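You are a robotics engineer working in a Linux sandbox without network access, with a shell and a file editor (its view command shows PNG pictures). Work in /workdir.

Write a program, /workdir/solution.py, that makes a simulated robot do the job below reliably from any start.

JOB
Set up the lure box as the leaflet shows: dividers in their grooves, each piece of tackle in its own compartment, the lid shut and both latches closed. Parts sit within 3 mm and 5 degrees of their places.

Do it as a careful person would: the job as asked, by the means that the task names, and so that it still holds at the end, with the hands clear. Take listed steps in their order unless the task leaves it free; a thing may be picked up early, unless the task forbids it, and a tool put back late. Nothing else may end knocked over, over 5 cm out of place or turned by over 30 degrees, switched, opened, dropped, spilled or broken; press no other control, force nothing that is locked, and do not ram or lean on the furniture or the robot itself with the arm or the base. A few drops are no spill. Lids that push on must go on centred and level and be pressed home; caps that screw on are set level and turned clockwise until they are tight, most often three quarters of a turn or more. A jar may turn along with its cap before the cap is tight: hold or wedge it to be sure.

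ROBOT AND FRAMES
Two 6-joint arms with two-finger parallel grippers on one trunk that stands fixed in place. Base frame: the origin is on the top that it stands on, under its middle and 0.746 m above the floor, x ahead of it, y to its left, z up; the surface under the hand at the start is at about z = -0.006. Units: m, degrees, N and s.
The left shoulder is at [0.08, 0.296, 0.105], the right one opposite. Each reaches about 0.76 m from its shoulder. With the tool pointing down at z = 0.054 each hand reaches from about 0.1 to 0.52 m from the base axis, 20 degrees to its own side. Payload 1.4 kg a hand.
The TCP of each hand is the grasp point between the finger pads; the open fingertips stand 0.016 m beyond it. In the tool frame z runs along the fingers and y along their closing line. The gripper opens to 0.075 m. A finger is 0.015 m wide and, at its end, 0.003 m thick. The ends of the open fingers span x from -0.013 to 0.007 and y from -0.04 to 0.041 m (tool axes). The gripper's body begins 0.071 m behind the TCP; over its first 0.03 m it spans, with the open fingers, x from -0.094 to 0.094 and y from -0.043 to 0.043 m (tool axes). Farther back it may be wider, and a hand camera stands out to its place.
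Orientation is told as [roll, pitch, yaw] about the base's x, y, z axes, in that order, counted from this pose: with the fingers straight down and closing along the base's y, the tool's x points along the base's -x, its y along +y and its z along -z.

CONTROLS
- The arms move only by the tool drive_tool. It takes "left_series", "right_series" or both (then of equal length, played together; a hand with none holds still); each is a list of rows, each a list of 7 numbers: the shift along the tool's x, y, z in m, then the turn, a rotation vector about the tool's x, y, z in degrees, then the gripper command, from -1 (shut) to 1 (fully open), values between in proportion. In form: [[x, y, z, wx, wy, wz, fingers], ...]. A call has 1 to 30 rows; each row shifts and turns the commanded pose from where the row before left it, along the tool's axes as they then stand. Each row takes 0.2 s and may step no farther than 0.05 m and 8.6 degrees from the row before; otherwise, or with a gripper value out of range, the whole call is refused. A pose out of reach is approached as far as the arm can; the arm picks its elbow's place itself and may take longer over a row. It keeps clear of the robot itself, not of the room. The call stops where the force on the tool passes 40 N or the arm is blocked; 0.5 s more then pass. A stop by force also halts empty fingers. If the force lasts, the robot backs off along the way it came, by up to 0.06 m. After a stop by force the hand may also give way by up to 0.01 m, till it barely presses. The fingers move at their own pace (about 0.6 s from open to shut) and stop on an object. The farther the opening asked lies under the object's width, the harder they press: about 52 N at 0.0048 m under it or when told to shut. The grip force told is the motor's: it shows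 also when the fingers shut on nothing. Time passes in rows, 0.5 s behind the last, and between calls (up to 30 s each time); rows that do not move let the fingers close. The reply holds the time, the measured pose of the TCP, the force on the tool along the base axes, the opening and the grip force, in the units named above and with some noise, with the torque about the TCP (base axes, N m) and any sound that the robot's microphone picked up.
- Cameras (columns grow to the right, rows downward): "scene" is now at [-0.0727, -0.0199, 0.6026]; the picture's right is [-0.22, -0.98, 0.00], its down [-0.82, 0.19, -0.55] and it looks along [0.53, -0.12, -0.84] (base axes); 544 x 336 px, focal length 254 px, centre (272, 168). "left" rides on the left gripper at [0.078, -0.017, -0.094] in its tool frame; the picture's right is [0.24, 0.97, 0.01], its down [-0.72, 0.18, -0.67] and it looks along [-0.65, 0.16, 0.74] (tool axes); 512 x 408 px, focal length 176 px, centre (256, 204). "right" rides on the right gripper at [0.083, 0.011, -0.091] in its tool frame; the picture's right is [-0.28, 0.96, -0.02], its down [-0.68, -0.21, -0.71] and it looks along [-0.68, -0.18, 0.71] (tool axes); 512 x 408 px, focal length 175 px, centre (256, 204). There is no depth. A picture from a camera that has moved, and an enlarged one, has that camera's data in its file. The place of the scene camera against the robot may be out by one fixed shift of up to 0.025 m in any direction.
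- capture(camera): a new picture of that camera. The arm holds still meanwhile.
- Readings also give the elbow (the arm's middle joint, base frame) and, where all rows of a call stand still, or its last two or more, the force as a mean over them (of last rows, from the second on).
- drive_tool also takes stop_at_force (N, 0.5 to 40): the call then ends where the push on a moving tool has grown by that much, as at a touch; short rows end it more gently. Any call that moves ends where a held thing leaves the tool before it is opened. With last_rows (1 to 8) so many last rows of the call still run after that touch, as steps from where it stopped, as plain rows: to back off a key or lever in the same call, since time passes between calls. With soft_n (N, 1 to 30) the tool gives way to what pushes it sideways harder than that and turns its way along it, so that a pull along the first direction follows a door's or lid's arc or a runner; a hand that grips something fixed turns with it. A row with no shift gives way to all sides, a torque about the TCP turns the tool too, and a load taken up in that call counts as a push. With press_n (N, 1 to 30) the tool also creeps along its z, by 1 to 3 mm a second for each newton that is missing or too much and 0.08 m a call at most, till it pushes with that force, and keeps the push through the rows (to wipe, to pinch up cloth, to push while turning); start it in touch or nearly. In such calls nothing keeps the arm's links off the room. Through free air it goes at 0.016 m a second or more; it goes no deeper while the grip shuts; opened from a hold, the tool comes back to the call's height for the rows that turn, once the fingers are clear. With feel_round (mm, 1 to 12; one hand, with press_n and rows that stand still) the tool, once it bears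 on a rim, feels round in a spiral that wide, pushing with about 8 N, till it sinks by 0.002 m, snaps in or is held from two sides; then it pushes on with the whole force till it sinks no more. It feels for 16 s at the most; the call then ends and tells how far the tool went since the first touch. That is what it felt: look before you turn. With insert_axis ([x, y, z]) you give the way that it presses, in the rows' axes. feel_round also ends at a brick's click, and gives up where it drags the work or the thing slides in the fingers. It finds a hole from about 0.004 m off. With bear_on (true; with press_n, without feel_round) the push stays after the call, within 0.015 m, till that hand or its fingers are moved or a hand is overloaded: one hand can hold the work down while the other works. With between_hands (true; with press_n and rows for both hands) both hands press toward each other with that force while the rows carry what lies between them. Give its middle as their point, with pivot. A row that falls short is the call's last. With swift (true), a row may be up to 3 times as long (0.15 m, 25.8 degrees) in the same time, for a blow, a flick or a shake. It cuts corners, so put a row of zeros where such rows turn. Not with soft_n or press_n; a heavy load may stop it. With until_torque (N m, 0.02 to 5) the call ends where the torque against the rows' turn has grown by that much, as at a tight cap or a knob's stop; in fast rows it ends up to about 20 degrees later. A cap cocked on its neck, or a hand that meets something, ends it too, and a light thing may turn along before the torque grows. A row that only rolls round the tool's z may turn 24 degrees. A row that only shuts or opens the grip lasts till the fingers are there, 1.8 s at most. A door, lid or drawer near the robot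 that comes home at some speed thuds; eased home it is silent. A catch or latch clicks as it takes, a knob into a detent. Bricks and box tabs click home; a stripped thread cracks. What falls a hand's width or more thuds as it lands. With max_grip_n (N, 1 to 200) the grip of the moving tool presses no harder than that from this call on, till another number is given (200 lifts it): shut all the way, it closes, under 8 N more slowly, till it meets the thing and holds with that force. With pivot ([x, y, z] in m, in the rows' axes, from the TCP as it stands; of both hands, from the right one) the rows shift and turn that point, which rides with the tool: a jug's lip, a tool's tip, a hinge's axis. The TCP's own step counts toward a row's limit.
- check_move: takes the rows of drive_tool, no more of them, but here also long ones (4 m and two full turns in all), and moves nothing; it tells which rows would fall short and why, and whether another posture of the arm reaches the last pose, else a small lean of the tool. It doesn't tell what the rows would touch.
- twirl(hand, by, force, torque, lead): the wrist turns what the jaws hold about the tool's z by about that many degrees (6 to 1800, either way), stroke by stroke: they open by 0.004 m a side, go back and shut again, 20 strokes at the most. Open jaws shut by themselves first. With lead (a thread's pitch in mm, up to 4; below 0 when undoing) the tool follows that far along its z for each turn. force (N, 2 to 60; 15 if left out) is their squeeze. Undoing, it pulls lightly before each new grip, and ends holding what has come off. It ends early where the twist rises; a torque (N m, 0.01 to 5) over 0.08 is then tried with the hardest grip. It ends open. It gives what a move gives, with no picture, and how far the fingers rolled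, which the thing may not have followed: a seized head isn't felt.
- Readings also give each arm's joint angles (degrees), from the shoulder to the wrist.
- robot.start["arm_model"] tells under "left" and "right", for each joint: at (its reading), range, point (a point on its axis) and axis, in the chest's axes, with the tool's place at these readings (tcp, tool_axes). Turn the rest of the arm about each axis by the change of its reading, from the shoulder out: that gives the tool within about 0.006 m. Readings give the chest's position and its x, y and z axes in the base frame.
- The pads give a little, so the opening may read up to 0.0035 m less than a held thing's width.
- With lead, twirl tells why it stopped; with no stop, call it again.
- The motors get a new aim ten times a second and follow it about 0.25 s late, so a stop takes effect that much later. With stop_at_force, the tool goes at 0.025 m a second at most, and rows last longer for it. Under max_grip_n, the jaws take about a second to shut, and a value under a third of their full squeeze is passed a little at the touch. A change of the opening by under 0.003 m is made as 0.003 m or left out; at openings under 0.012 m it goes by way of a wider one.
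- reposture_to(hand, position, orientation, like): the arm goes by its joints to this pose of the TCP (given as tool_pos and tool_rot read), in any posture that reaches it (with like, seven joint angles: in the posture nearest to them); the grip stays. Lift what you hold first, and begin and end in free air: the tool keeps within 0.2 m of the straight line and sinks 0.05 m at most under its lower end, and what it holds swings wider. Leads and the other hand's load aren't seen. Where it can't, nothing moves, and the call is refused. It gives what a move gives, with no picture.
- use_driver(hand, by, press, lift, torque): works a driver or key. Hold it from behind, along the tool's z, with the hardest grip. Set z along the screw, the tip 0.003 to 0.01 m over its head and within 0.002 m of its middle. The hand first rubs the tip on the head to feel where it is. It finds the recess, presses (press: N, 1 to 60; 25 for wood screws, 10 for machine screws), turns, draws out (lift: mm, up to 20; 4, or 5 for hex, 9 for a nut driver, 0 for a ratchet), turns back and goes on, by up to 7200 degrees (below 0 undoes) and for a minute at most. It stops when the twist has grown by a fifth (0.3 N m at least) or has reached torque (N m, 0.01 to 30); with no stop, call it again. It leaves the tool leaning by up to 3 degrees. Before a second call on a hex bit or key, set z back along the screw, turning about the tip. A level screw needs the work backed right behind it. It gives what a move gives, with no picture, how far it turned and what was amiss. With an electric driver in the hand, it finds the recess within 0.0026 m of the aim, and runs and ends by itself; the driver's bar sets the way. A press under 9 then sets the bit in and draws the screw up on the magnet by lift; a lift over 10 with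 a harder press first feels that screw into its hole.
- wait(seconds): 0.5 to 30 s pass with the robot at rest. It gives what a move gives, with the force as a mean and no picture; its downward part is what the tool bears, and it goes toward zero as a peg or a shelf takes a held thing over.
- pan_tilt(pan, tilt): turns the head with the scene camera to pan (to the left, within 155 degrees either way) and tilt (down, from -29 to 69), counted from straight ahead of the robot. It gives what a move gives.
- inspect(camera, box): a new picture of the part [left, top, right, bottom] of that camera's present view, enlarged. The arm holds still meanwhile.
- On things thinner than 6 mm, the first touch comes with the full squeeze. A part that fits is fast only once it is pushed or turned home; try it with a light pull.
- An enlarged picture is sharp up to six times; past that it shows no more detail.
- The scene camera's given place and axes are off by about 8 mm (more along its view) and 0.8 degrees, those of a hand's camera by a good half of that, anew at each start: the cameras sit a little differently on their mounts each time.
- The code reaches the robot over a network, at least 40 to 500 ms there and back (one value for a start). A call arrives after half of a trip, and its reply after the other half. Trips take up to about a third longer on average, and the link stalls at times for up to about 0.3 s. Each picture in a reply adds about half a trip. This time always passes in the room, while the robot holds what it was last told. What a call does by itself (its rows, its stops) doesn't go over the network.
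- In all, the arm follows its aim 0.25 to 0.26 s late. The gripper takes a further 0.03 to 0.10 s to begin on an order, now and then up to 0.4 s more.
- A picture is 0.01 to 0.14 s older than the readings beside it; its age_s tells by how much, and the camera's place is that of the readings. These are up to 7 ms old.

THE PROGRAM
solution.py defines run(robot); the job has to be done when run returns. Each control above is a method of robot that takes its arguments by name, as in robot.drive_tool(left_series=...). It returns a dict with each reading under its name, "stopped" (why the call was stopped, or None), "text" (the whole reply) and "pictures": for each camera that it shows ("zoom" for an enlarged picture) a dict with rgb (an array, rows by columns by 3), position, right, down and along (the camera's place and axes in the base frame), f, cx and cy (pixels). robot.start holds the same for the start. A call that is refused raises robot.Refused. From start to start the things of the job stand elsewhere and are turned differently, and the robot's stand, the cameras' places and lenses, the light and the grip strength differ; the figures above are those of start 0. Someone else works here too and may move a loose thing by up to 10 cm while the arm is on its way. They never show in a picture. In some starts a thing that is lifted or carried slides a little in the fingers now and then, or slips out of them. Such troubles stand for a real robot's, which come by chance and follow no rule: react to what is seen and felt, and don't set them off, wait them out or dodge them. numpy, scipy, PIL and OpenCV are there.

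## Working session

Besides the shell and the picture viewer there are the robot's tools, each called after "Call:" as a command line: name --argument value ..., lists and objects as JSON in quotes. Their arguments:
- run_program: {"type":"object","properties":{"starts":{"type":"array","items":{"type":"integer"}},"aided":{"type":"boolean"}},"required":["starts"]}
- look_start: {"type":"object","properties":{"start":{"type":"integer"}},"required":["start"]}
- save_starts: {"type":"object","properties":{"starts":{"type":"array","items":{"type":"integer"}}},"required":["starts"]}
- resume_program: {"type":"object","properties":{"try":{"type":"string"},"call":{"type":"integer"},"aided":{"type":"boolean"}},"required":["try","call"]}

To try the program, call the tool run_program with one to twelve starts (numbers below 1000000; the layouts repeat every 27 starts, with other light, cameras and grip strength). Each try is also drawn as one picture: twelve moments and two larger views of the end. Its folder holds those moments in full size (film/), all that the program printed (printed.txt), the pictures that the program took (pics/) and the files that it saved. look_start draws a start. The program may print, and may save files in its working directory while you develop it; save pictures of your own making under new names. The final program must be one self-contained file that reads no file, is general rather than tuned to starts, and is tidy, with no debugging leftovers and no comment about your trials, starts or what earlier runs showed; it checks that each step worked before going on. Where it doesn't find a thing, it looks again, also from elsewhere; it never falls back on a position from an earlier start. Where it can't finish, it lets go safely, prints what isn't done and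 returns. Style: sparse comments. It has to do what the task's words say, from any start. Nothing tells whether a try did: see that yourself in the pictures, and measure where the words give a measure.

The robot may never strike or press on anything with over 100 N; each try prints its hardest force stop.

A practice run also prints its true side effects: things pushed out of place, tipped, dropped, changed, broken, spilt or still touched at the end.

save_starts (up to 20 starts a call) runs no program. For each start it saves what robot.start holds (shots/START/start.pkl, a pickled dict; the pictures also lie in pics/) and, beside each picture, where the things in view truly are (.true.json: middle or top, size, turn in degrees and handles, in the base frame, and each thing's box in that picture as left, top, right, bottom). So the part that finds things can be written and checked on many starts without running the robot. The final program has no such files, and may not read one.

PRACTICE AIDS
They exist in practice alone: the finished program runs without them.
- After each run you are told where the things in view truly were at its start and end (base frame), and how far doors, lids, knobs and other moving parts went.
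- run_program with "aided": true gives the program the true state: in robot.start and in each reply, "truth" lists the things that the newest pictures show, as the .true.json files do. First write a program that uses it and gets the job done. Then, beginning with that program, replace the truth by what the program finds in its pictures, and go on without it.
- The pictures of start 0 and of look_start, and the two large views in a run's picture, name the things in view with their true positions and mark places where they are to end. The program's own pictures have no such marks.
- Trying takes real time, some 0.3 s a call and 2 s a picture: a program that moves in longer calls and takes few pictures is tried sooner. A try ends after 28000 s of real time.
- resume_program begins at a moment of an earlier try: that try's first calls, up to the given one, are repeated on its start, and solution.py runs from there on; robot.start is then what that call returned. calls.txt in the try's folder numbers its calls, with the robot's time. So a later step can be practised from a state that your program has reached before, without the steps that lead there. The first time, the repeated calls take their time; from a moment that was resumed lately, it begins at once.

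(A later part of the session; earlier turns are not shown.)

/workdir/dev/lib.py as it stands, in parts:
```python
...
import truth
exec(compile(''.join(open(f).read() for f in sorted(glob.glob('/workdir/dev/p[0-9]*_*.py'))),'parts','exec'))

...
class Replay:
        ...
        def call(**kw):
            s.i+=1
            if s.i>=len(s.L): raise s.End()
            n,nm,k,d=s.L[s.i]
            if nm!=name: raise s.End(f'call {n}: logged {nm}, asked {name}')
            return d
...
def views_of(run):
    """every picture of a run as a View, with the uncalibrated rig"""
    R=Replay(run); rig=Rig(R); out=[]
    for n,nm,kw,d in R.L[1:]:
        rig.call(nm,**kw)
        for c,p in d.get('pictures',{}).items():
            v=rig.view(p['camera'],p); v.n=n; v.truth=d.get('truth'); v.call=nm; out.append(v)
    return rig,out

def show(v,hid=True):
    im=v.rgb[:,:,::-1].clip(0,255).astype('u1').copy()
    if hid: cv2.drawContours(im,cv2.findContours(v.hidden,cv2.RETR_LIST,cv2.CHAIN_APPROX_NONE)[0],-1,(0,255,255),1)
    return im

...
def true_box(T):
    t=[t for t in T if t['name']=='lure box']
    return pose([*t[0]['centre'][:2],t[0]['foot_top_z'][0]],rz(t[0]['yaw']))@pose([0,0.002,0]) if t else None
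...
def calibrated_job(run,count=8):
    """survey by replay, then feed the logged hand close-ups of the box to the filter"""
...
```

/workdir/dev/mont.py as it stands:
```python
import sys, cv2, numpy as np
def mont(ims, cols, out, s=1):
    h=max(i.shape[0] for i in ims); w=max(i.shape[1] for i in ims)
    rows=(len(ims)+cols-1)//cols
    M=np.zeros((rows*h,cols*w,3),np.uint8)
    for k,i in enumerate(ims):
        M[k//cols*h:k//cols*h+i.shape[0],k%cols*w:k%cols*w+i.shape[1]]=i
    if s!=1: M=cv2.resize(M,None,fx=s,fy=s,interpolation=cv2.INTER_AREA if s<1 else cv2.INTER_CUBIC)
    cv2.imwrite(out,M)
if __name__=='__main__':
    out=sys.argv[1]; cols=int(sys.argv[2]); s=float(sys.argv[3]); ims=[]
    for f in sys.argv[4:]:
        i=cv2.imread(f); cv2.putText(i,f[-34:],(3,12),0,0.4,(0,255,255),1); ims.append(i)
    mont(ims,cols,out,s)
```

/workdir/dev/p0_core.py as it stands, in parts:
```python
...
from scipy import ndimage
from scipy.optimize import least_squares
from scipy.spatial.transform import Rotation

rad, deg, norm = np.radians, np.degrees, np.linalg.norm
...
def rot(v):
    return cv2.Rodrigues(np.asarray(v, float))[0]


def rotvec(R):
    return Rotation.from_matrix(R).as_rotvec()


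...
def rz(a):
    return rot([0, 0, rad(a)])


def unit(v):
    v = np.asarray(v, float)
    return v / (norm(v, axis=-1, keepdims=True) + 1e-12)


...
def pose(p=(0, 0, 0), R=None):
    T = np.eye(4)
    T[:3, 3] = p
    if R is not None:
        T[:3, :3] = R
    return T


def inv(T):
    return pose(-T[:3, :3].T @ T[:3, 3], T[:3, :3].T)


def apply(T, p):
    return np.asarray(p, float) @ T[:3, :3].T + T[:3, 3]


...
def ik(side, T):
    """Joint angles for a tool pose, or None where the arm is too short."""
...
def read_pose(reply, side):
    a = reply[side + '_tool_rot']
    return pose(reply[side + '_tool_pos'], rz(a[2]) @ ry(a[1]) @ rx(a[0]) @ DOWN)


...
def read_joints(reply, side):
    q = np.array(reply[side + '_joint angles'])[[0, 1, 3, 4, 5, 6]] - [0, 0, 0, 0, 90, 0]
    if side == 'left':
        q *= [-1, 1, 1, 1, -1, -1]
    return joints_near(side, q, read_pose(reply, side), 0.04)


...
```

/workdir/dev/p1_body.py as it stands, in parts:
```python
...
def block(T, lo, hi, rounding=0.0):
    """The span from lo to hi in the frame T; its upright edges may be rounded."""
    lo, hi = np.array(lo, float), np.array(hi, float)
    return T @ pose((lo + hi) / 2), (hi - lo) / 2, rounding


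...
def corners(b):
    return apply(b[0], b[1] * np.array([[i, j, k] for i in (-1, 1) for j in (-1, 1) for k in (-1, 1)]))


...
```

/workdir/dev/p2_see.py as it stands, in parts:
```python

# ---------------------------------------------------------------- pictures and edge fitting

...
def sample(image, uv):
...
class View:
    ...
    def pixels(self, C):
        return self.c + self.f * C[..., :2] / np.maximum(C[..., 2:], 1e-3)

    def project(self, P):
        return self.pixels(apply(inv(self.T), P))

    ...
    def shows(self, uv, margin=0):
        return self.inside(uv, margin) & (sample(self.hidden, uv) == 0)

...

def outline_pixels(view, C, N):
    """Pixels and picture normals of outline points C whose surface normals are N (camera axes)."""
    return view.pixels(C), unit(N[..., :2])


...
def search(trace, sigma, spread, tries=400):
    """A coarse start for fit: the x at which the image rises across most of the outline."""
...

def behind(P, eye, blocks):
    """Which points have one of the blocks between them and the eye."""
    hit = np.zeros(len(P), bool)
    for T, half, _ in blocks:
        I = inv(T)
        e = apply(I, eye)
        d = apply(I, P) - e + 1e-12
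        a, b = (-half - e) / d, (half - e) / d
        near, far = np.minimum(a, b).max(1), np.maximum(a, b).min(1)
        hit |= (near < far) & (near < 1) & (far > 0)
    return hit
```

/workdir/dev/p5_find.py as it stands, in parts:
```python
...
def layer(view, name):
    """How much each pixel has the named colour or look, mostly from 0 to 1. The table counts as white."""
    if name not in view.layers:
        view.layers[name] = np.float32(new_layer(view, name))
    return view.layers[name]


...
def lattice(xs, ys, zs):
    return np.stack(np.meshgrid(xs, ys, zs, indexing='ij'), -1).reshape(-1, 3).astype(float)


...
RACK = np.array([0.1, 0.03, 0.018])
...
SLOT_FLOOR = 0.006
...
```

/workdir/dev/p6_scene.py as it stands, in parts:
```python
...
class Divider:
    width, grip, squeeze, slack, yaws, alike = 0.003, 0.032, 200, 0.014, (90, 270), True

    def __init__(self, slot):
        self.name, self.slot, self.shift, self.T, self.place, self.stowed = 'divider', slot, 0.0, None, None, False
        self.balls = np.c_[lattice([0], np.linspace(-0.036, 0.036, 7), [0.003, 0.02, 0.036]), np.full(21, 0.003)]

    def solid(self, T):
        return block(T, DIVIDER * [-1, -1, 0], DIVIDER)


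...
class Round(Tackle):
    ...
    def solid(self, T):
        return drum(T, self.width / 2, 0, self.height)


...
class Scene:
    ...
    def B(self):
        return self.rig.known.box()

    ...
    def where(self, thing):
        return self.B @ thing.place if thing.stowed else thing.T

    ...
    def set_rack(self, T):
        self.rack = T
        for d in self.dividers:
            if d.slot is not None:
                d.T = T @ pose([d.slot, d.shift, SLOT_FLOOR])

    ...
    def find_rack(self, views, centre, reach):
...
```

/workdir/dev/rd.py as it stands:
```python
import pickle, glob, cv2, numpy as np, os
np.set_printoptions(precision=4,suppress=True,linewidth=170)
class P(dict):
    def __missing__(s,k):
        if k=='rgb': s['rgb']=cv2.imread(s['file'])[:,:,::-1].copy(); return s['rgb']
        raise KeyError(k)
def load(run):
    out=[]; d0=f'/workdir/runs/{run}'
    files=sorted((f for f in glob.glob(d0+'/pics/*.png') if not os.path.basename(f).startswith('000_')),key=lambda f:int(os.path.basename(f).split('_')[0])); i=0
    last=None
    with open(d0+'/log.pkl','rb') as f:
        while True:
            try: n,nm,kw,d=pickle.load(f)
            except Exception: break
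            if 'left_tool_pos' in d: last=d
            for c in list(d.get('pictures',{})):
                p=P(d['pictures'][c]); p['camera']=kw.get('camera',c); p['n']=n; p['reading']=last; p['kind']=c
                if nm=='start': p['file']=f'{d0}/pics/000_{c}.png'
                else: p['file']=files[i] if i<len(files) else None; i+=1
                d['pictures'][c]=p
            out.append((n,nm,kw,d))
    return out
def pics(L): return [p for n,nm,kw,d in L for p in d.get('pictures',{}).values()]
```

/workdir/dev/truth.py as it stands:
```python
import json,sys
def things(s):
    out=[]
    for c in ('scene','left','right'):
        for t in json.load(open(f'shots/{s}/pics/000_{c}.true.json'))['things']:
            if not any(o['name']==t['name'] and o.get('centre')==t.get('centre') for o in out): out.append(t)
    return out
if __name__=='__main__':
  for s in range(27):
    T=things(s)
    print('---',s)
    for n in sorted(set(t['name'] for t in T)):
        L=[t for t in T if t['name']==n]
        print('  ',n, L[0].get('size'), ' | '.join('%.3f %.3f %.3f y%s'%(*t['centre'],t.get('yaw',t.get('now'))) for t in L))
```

View /tmp/a.png

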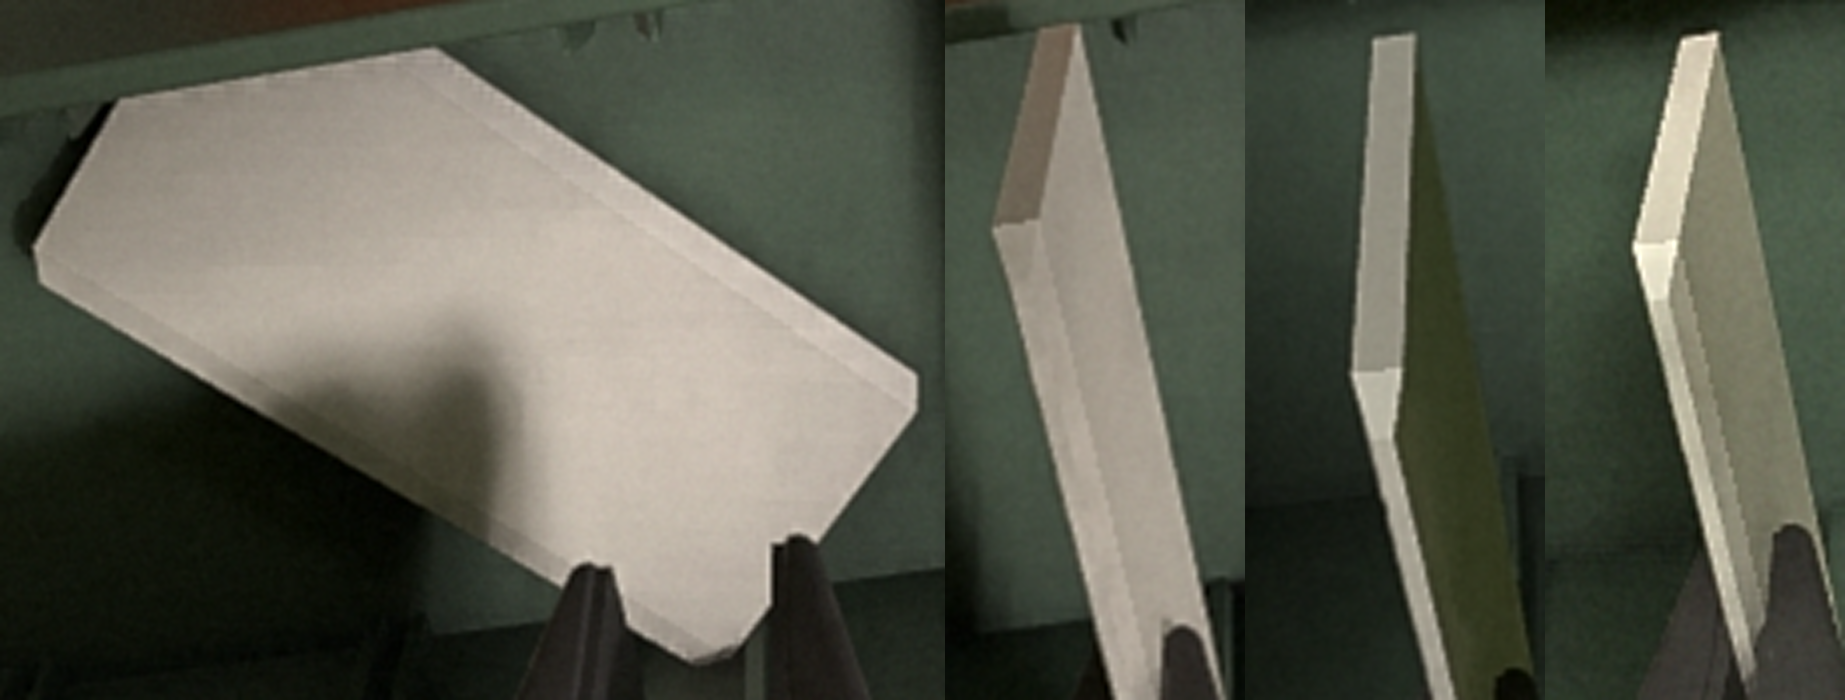

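```bash
cd /workdir; cp dev/p2_see.py dev/old_p2b.py; python3 - <<'E'
p='/workdir/dev/p0_core.py'; s=open(p).read()
s=s.replace("from scipy.optimize import least_squares\n","from scipy.spatial import ConvexHull\n"); open(p,'w').write(s)
p='/workdir/dev/lib.py'; s=open(p).read(); open(p,'w').write("from scipy.optimize import least_squares\n"+s)
p='/workdir/dev/p2_see.py'; s=open(p).read()
a=s.index("def outline_pixels"); b=s.index("def behind")
s=s[:a]+s[b:]; s=s.replace("pictures and edge fitting","pictures"); open(p,'w').write(s)
open('/workdir/dev/p5b_match.py','w').write('''

# ---------------------------------------------------------------- matching outlines

class Shape:
    """Points along the edges of a convex solid. Its tint names a layer that is stronger inside than around it."""

    def __init__(self, points, tint=None):
        self.points, self.tint, hull, rows = points, tint, ConvexHull(points), []
        for i, k in np.argwhere(hull.neighbors > np.arange(len(hull.neighbors))[:, None]):
            faces = hull.equations[[i, hull.neighbors[i, k]], :3]
            a, b = points[np.delete(hull.simplices[i], k)]
            if faces[0] @ faces[1] < 0.9999:
                n = max(1, int(75 * np.sqrt(norm(b - a))))
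                rows += [[a + (b - a) * (j + 0.5) / n, unit(b - a), *faces] for j in range(n)]
        self.edges = np.array(rows)

    def seen(self, view, T, screens):
        """The edge points that the view shows, and what each asks of the edge field."""
        P, along, one, other = self.edges.transpose(1, 0, 2)
        sight = unit(apply(inv(T), view.T[:3, 3]) - P)
        facing = (sight * one).sum(1) > 0, (sight * other).sum(1) > 0
        rim = facing[0] != facing[1]
        keep = rim | (facing[0] & ((one * other).sum(1) < 0.92))
        W = apply(T, P[keep])
        keep[keep] = view.shows(np.clip(view.project(W), -9, 9999), 2) & ~behind(W + 0.003 * unit(view.T[:3, 3] - W), view.T[:3, 3], screens)
        out = np.cross(along, sight)[keep]
        out *= np.sign((out * (one + other)[keep]).sum(1))[:, None]
        x, y = unit((out @ T[:3, :3].T @ view.T[:3, :3])[:, :2]).T
        share = rim[keep] * (0.6 if self.tint else 0.0)
        weight = norm(out, axis=1) * np.where(rim[keep], 1, 0.6)
        return P[keep], np.c_[(1 - share) * (x * x - y * y), (1 - share) * 2 * x * y, -share * x, -share * y] * weight[:, None], weight.sum()


def edge_field(view, tint, blur):
    """For each pixel, the direction of the edges near it (as a doubled angle) and the slope of a layer."""
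    def slope(image):
        return [cv2.Sobel(image, -1, 1 - k, k) / 8 for k in (0, 1)]

    if (tint, blur) not in view.layers:
        if blur:
            field = cv2.GaussianBlur(edge_field(view, tint, 0), (0, 0), blur) * np.float32(np.hypot(1, blur / 1.3))
        else:
            x, y = slope(view.logs)
            power = (x * x + y * y).mean(2)
            total = power + 6 * np.median(power) + 0.006 ** 2 + 0.25 * cv2.dilate(power, np.ones((5, 5)))
            u, v = slope(layer(view, tint or 'light'))
            steep = cv2.dilate(np.hypot(u, v), np.ones((5, 5))) + 0.04
            field = np.dstack([1.25 * (x * x - y * y).mean(2) / total, 2.5 * (x * y).mean(2) / total, u / steep, v / steep])
            field[view.hidden > 0] = 0
        view.layers[tint, blur] = field
    return view.layers[tint, blur]


def match(views, parts, T, sigma, screens=(), pivot=(0, 0, 0)):
    """Fits the outlines of parts, each (shape, pose in the thing), for a thing that is near T.

    sigma is the doubt about T: shifts along and turns about its own axes at the pivot.
    Returns the pose, and for each view how well the edges agree (up to 1; nan where it shows too little).
    """
    rng, sigma, P0 = np.random.default_rng(0), np.asarray(sigma, float), pose(pivot)
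    mean, cov = np.zeros(6), np.eye(6) * 1.7
    for count in [320] + [160] * 21 + [1]:
        X = mean + rng.normal(size=(count, 6)) @ np.linalg.cholesky(cov).T * (np.arange(count) > 0)[:, None]
        poses = np.tile(np.eye(4), (count, 1, 1))
        poses[:, :3, 3], poses[:, :3, :3] = (X * sigma)[:, :3], Rotation.from_rotvec((X * sigma)[:, 3:]).as_matrix()
        poses = T @ P0 @ poses @ inv(P0)
        hiding = list(screens) + [block(poses[0] @ at, s.points.min(0), s.points.max(0)) for s, at in parts if len(s.points) < 20]
        value, quality = -(X * X).sum(1) / 2, []
        for view in views:
            M, got, most = np.float32(inv(view.T) @ poses), 0.0, 1e-6
            for shape, at in parts:
                P, wanted, weight = shape.seen(view, poses[0] @ at, hiding if len(parts) > 1 else screens)
                if len(P):
                    uv = view.pixels(np.float32(apply(at, P)) @ M[:, :3, :3].transpose(0, 2, 1) + M[:, None, :3, 3])
                    blur = 2 ** int(np.clip(np.log2(0.5 * np.median(norm(uv.std(0), axis=1)) + 1e-6), 0, 4))
                    got, most = got + (sample(edge_field(view, shape.tint, blur), uv) * wanted).sum((1, 2)), most + weight
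            value = value + 40 * got / max(most, 40)
            quality.append(got[0] / most if most > 15 else np.nan)
        best = X[np.argsort(-value)[:20]]
        cov = 0.35 * cov + 0.6 * (best - mean).T @ (best - mean) / len(best)
        mean = np.average(best, axis=0, weights=1 / np.arange(3, 3 + len(best)))
    return poses[0], np.array(quality)
''')
p='/workdir/dev/p6_scene.py'; s=open(p).read()
s=s.replace("(90, 270), True\n","""(90, 270), True
    points = np.vstack([lattice([-0.0015, 0.0015], [-0.0395, 0.0395], [0.004, 0.035]),
                        lattice([-0.0006, 0.0006], [-0.0375, 0.0375], [0, 0.039])])
    shape, faint_shape = Shape(points, 'light'), Shape(points)
""")
open(p,'w').write(s)
E
sed -i "s#p\[0-9\]\*_\*#p[0-9]*_*#" dev/lib.py; mv dev/p5b_match.py dev/p5_match.py; ls dev/p[0-9]_*
cat >> dev/lib.py <<'E'

def more_views(job):
    """go on through the log, yielding (call number, view, truth)"""
    R=job.rig.robot; white={}
    while R.i+1<len(R.L):
        n,nm,kw,d=R.L[R.i+1]; job.rig.call(nm,**kw)
        for p in d.get('pictures',{}).values():
            c=p['camera']; v=job.rig.view(c,p); v.call=nm; v.n=n; v.truth=d.get('truth'); yield v
def true_pose(t): return pose([*t['centre'][:2],t['foot_top_z'][0]],rz(t['yaw']))
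def draw_shape(im,v,shape,T,screens=(),col=(0,0,255)):
    for p in v.project(apply(T,shape.seen(v,T,screens)[0])): cv2.circle(im,tuple(np.round(p*16).astype(int)),10,col,-1,cv2.LINE_AA,4)
MM=np.array([1e3]*3+[57.3]*3)
def local(A,B): D=inv(A)@B; return (np.r_[D[:3,3],rotvec(D[:3,:3])]*MM).round(1)
E
cat > dev/g9.py <<'E'
import sys; sys.path.insert(0,'/workdir/dev')
from lib import *
import time
ims=[]
WOOD=Shape(corners(block(pose(),RACK*[-1,-1,0],RACK)))
for n in (108,113,114,119):
    job=calibrated_job(f'023_start{n}'); sc=job.scene; TT=truth.things(n); F=sc.B@inv(true_box(TT)); R=job.arms['right']
    T,a=sc.find_rack([job.overview],sc.B[:3,3],0.6); sc.set_rack(T); k=0
    F=pose(sc.B[:3,3]-true_box(TT)[:3,3])
    for v in more_views(job):
        if v.camera!='right': continue
        if v.call=='capture': k+=1
        if k==1 and v.call=='capture':
            t0=time.time()
            parts=[(WOOD,pose())]+[(Divider.faint_shape,pose([d.slot,d.shift,SLOT_FLOOR])) for d in sc.dividers]
            T2,q=match([v],parts,sc.rack,[.006,.006,.001,0,0,.03]); print(n,'rack',local(sc.rack,T2),q,round(time.time()-t0,2)); sc.set_rack(T2)
            im=show(v,False)
            for d in sc.dividers:
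                scr=[o.solid(o.T) for o in sc.dividers if o is not d]+[block(sc.rack,RACK*[-1,-1,0],RACK)]
                D,q=match([v],[(d.faint_shape,pose())],d.T,[.001,.012,.0005,0,.04,.01],scr,(0,0,.006))
                tr=min([F@true_pose(t) for t in v.truth if t['name']=='divider'],key=lambda A:norm(A[:2,3]-D[:2,3]))
                print('   ',local(d.T,D),q.round(2),'err',local(tr,D@pose([0,0,.02]))[:2]); draw_shape(im,v,d.faint_shape,D,scr)
            draw_shape(im,v,WOOD,T2,[o.solid(o.T) for o in sc.dividers],(255,0,0))
            ims.append(im[:260])
mont(ims,2,'/tmp/a.png',1.8)
E
python3 dev/g9.py
```

```text
dev/p0_core.py
dev/p1_body.py
dev/p2_see.py
dev/p3_lines.py
dev/p4_rig.py
dev/p5_find.py
dev/p5_match.py
dev/p6_scene.py
dev/p7_job.py
108 rack [-0.3 -2.8  0.2  0.   0.  -0.7] [0.3917] 0.25
    [  1.3 -23.2  -0.1  -0.   -1.5   0.2] [0.51] err [3.9 2.9]
    [ 0.8 -0.3  0.  -0.  -1.6 -0. ] [0.55] err [3.3 3.1]
    [ 1.  -0.1  0.  -0.  -1.7  0.1] [0.5] err [3.6 2.8]
    [ 1.  -0.2 -0.  -0.  -1.8  0.1] [0.53] err [3.3 2.3]
    [ 0.4 -1.  -0.   0.  -1.   0.2] [0.41] err [4.1 3.1]
    [ 1.   0.1  0.1 -0.  -2.3  0.4] [0.48] err [3.5 1.4]
113 rack [-0.5 -3.7  0.9  0.   0.  -0.9] [0.3847] 0.21
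    [-1.1 -0.5 -0.1 -0.   2.1 -0.2] [0.44] err [ 2. -1.]
    [-1.1  0.1 -0.1 -0.   2.4 -0.2] [0.47] err [ 2.  -0.8]
    [-0.3  0.2  0.  -0.   1.1 -0.1] [0.35] err [ 2.2 -0.2]
    [-0.2 -0.   0.  -0.   0.9  0. ] [0.31] err [ 3.2 -0.9]
    [-0.1  0.   0.1 -0.   0.3 -0. ] [0.54] err [ 3.  -0.3]
    [0.1 0.1 0.1 0.  0.  0. ] [0.51] err [2.9 0.3]
114 rack [ 0.   7.1 -0.3  0.   0.   0.8] [0.2936] 0.2
    [ 0.  -9.8  0.  -0.   1.   0.1] [0.42] err [3.5 0.7]
    [-0.5 -0.4  0.2  0.  -2.1 -0.1] [0.47] err [1.9 0.4]
    [-0.3  0.6 -0.  -0.   1.2  0.2] [0.48] err [2.5 0.3]
    [-0.6 -7.8  0.   0.  -0.2 -0.3] [0.45] err [3.8 2.7]
    [ 0.2  9.3 -0.  -0.   1.1 -0. ] [0.24] err [ 2.7 21.7]
    [  0.4 -10.9  -0.   -0.    1.5  -0. ] [0.39] err [3.4 2.6]
119 rack [ 0.2 -6.5  0.4  0.   0.  -0.9] [0.4685] 0.19
    [ 0.4 -0.1 -0.2 -0.   0.1 -0.3] [0.62] err [2.1 3.9]
    [ 0.2  0.4  0.1  0.  -0.1  0.3] [0.46] err [2.3 3.7]
    [-0.1  0.3  0.2  0.  -0.4  0. ] [0.5] err [2.7 4. ]
    [ 0.1 -0.1  0.2  0.  -0.9 -0. ] [0.44] err [2.6 3.3]
    [ 0.2 -0.6  0.1  0.  -0.4  0.1] [0.46] err [2.3 4.2]
    [ 0.4  0.  -0.  -0.  -0.3 -0.1] [0.51] err [2.  3.8]
```

View /tmp/a.png

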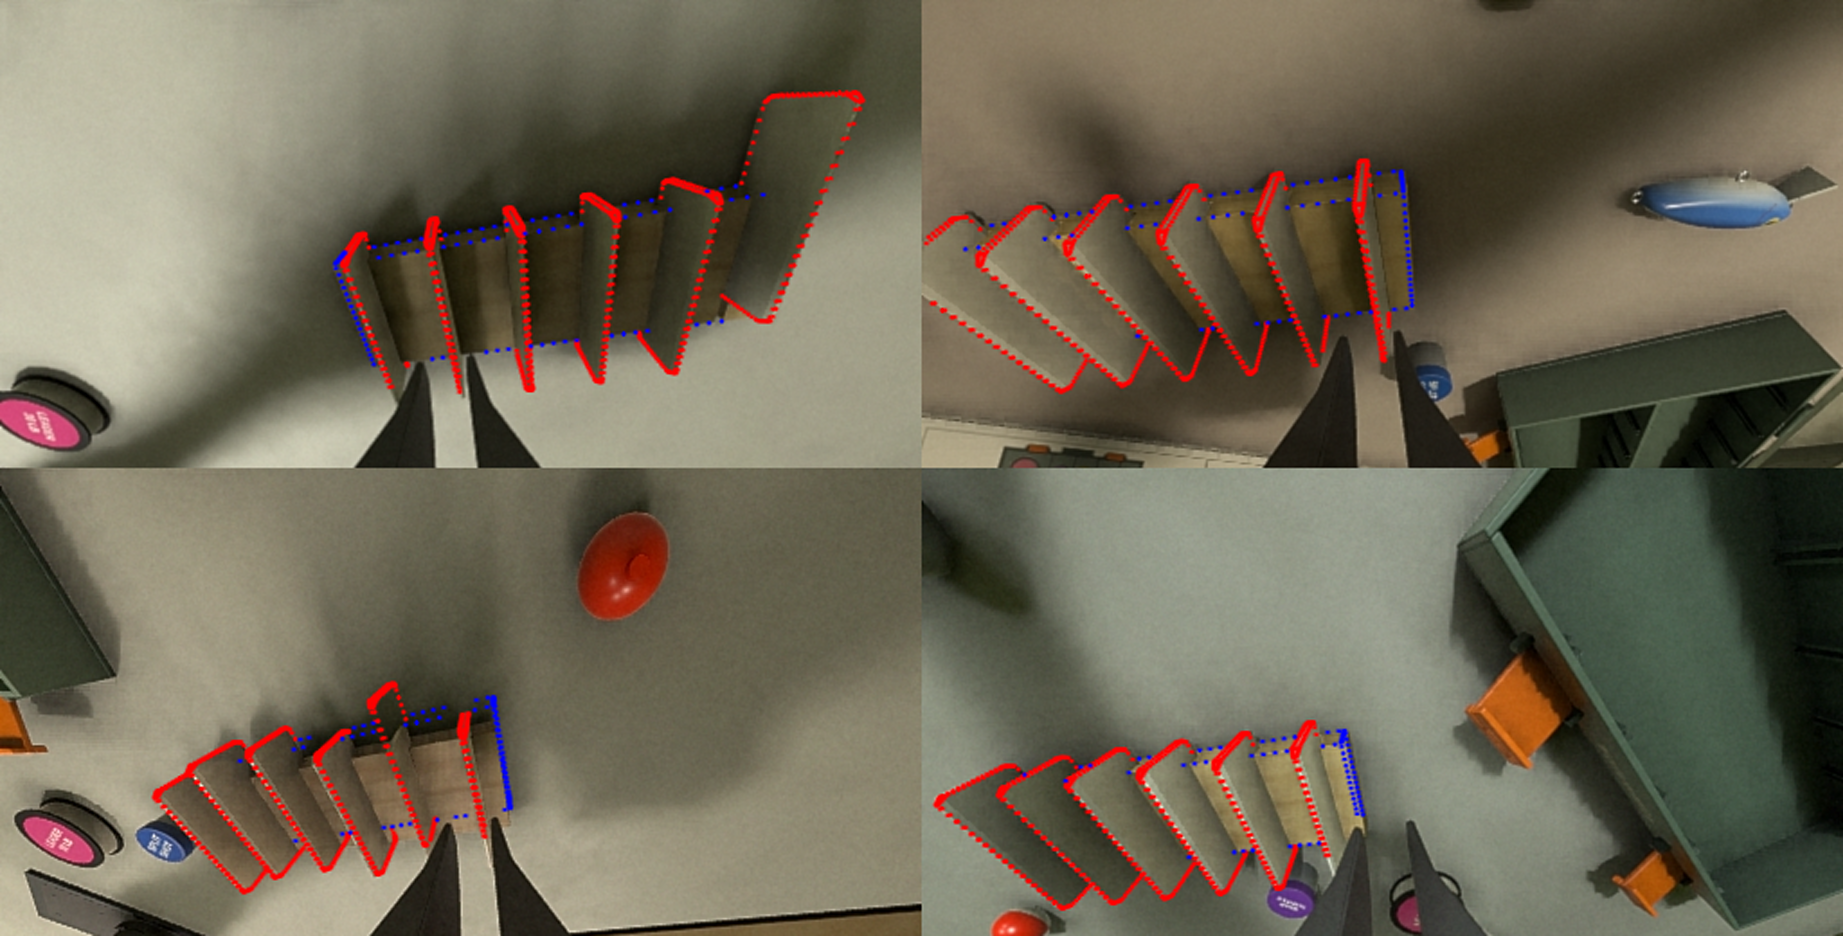

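```bash
cd /workdir; python3 - <<'E'
import sys; sys.path.insert(0,'/workdir/dev')
from lib import *
L=load('023_start119')
for n,nm,kw,d in L:
    if 44<=n<=57 and nm=='drive_tool': print(n,len(kw['right_series']),d['time_s'],d['right_tool_pos'],d['right_tool_rot'],d['right_gripper_width'],d['right_wrist_force'],d['stopped'],d['right_joint angles'])
    if 44<=n<=57 and nm in('capture','inspect'): p=list(d['pictures'].values())[0]; print(n,nm,p['position'],p.get('age_s'),[t['centre'] for t in d['truth'] if t['name']=='divider'][:1])
E
```

```text
44 18 63.3 [0.3846, -0.2109, 0.2148] [36.0, -10.3, -3.7] 0.0751 [-4.5, 0.9, -2.8] None [-1.6, 12.8, 0.0, 76.0, 79.4, 54.4, 2.6]
45 capture [ 0.2854 -0.2436  0.2816] 0.092 [[0.316, -0.39, 0.021]]
46 inspect [ 0.2853 -0.2433  0.2819] 0.103 [[0.316, -0.39, 0.021]]
47 8 66.7 [0.3318, -0.3604, 0.0802] [0.0, 0.7, -42.5] 0.0173 [6.0, -1.4, 1.2] None [-16.7, 11.2, 0.0, 102.6, 66.8, 89.7, 25.8]
48 capture [ 0.2826 -0.293   0.1709] 0.098 [[0.316, -0.39, 0.021]]
49 inspect [ 0.2828 -0.2929  0.1707] 0.099 [[0.316, -0.39, 0.021]]
50 inspect [ 0.2828 -0.293   0.1706] 0.109 [[0.316, -0.39, 0.021]]
51 7 69.0 [0.3326, -0.3598, 0.0435] [-0.3, 0.7, -42.5] 0.0173 [-1.1, -0.7, 3.0] None [-16.4, 13.4, 0.0, 108.5, 58.8, 90.0, 26.1]
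52 2 70.0 [0.3323, -0.3596, 0.0436] [-0.4, 0.7, -42.4] 0.0173 [-4.4, -0.1, -0.3] None [-16.3, 13.4, 0.0, 108.5, 59.0, 90.0, 26.1]
53 1 70.9 [0.3326, -0.3592, 0.0436] [-0.4, 0.7, -42.3] 0.0 [-4.6, 0.1, -0.8] None [-16.2, 13.4, 0.0, 108.5, 58.9, 90.0, 26.1]
54 7 72.9 [0.3327, -0.3588, 0.0793] [-0.3, 0.7, -42.3] 0.0 [-0.7, 0.1, -2.5] None [-16.1, 11.5, 0.0, 102.5, 66.8, 90.0, 26.1]
55 23 78.3 [0.3442, -0.2336, 0.0904] [0.8, -0.1, 85.3] 0.0 [-0.2, -0.7, 1.8] None [20.7, 9.0, 0.0, 102.7, 68.9, 89.6, -64.5]
56 2 79.3 [0.3435, -0.2366, 0.0905] [1.2, 0.0, 85.8] 0.0 [4.6, 3.3, 1.4] None [20.3, 8.9, 0.0, 102.9, 69.4, 89.5, -65.5]
57 2 80.3 [0.3437, -0.2363, 0.0907] [0.9, -0.2, 85.7] 0.0 [0.9, 0.4, -2.9] None [20.2, 8.7, 0.0, 103.0, 69.1, 89.5, -65.4]
```

```bash
cd /workdir; python3 - <<'E'
import sys; sys.path.insert(0,'/workdir/dev')
from lib import *
for run in ('021_start114','022_start114','022_start113','023_start114'):
    L=load(run); C=read_pose(L[0][3],'right'); show_n=0
    for n,nm,kw,d in L:
        if nm=='drive_tool' and 'right_series' in kw:
            m=re.search(r'as far as the arm can: rows? (\d+)',d['text']); rows=kw['right_series'][:int(m.group(1)) if m else None]
            for r in rows: C=C@pose(r[:3],rot(rad(r[3:6])))
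            if m: print(run,n,len(kw['right_series']),[l for l in d['text'].split('\n') if 'as far' in l or 'command' in l]); show_n=3
            if show_n: show_n-=1; print('   ',n,(ik('right',C)-read_joints(d,'right')).round(1))
import glob
for f in sorted(glob.glob('runs/*/log.pkl')):
    T=[d['text'] for n,nm,kw,d in load(f.split('/')[1]) if nm=='check_move']
    if T: print(f,len(T)); [print('   ',t[:420]) for t in ([t for t in T if 'fall short' in t][:1]+[t for t in T if 'fall short' not in t][:1])]
E
```

```text
021_start114 63 30 ["right hand out of reach, approached as far as the arm can: row 22 (row 22: the arm would meet the robot's body; short by 0.016 m and 3.0 degrees)"]
    63 [-1.4 -0.1  2.3  0.7  1.8 -1.4]
runs/006_start0/log.pkl 1
    right hand would fall short: row 1 (row 1: joint 4 at its end (1 is at the shoulder); short by 0.178 m and 0.0 degrees; no clear posture reaches the last pose from here)
runs/018_start0/log.pkl 260
    right hand would fall short: row 3 (row 3: the arm would meet the robot's body; short by 0.094 m and 26.0 degrees; another posture of the arm reaches the last pose)
    every row is in reach
```

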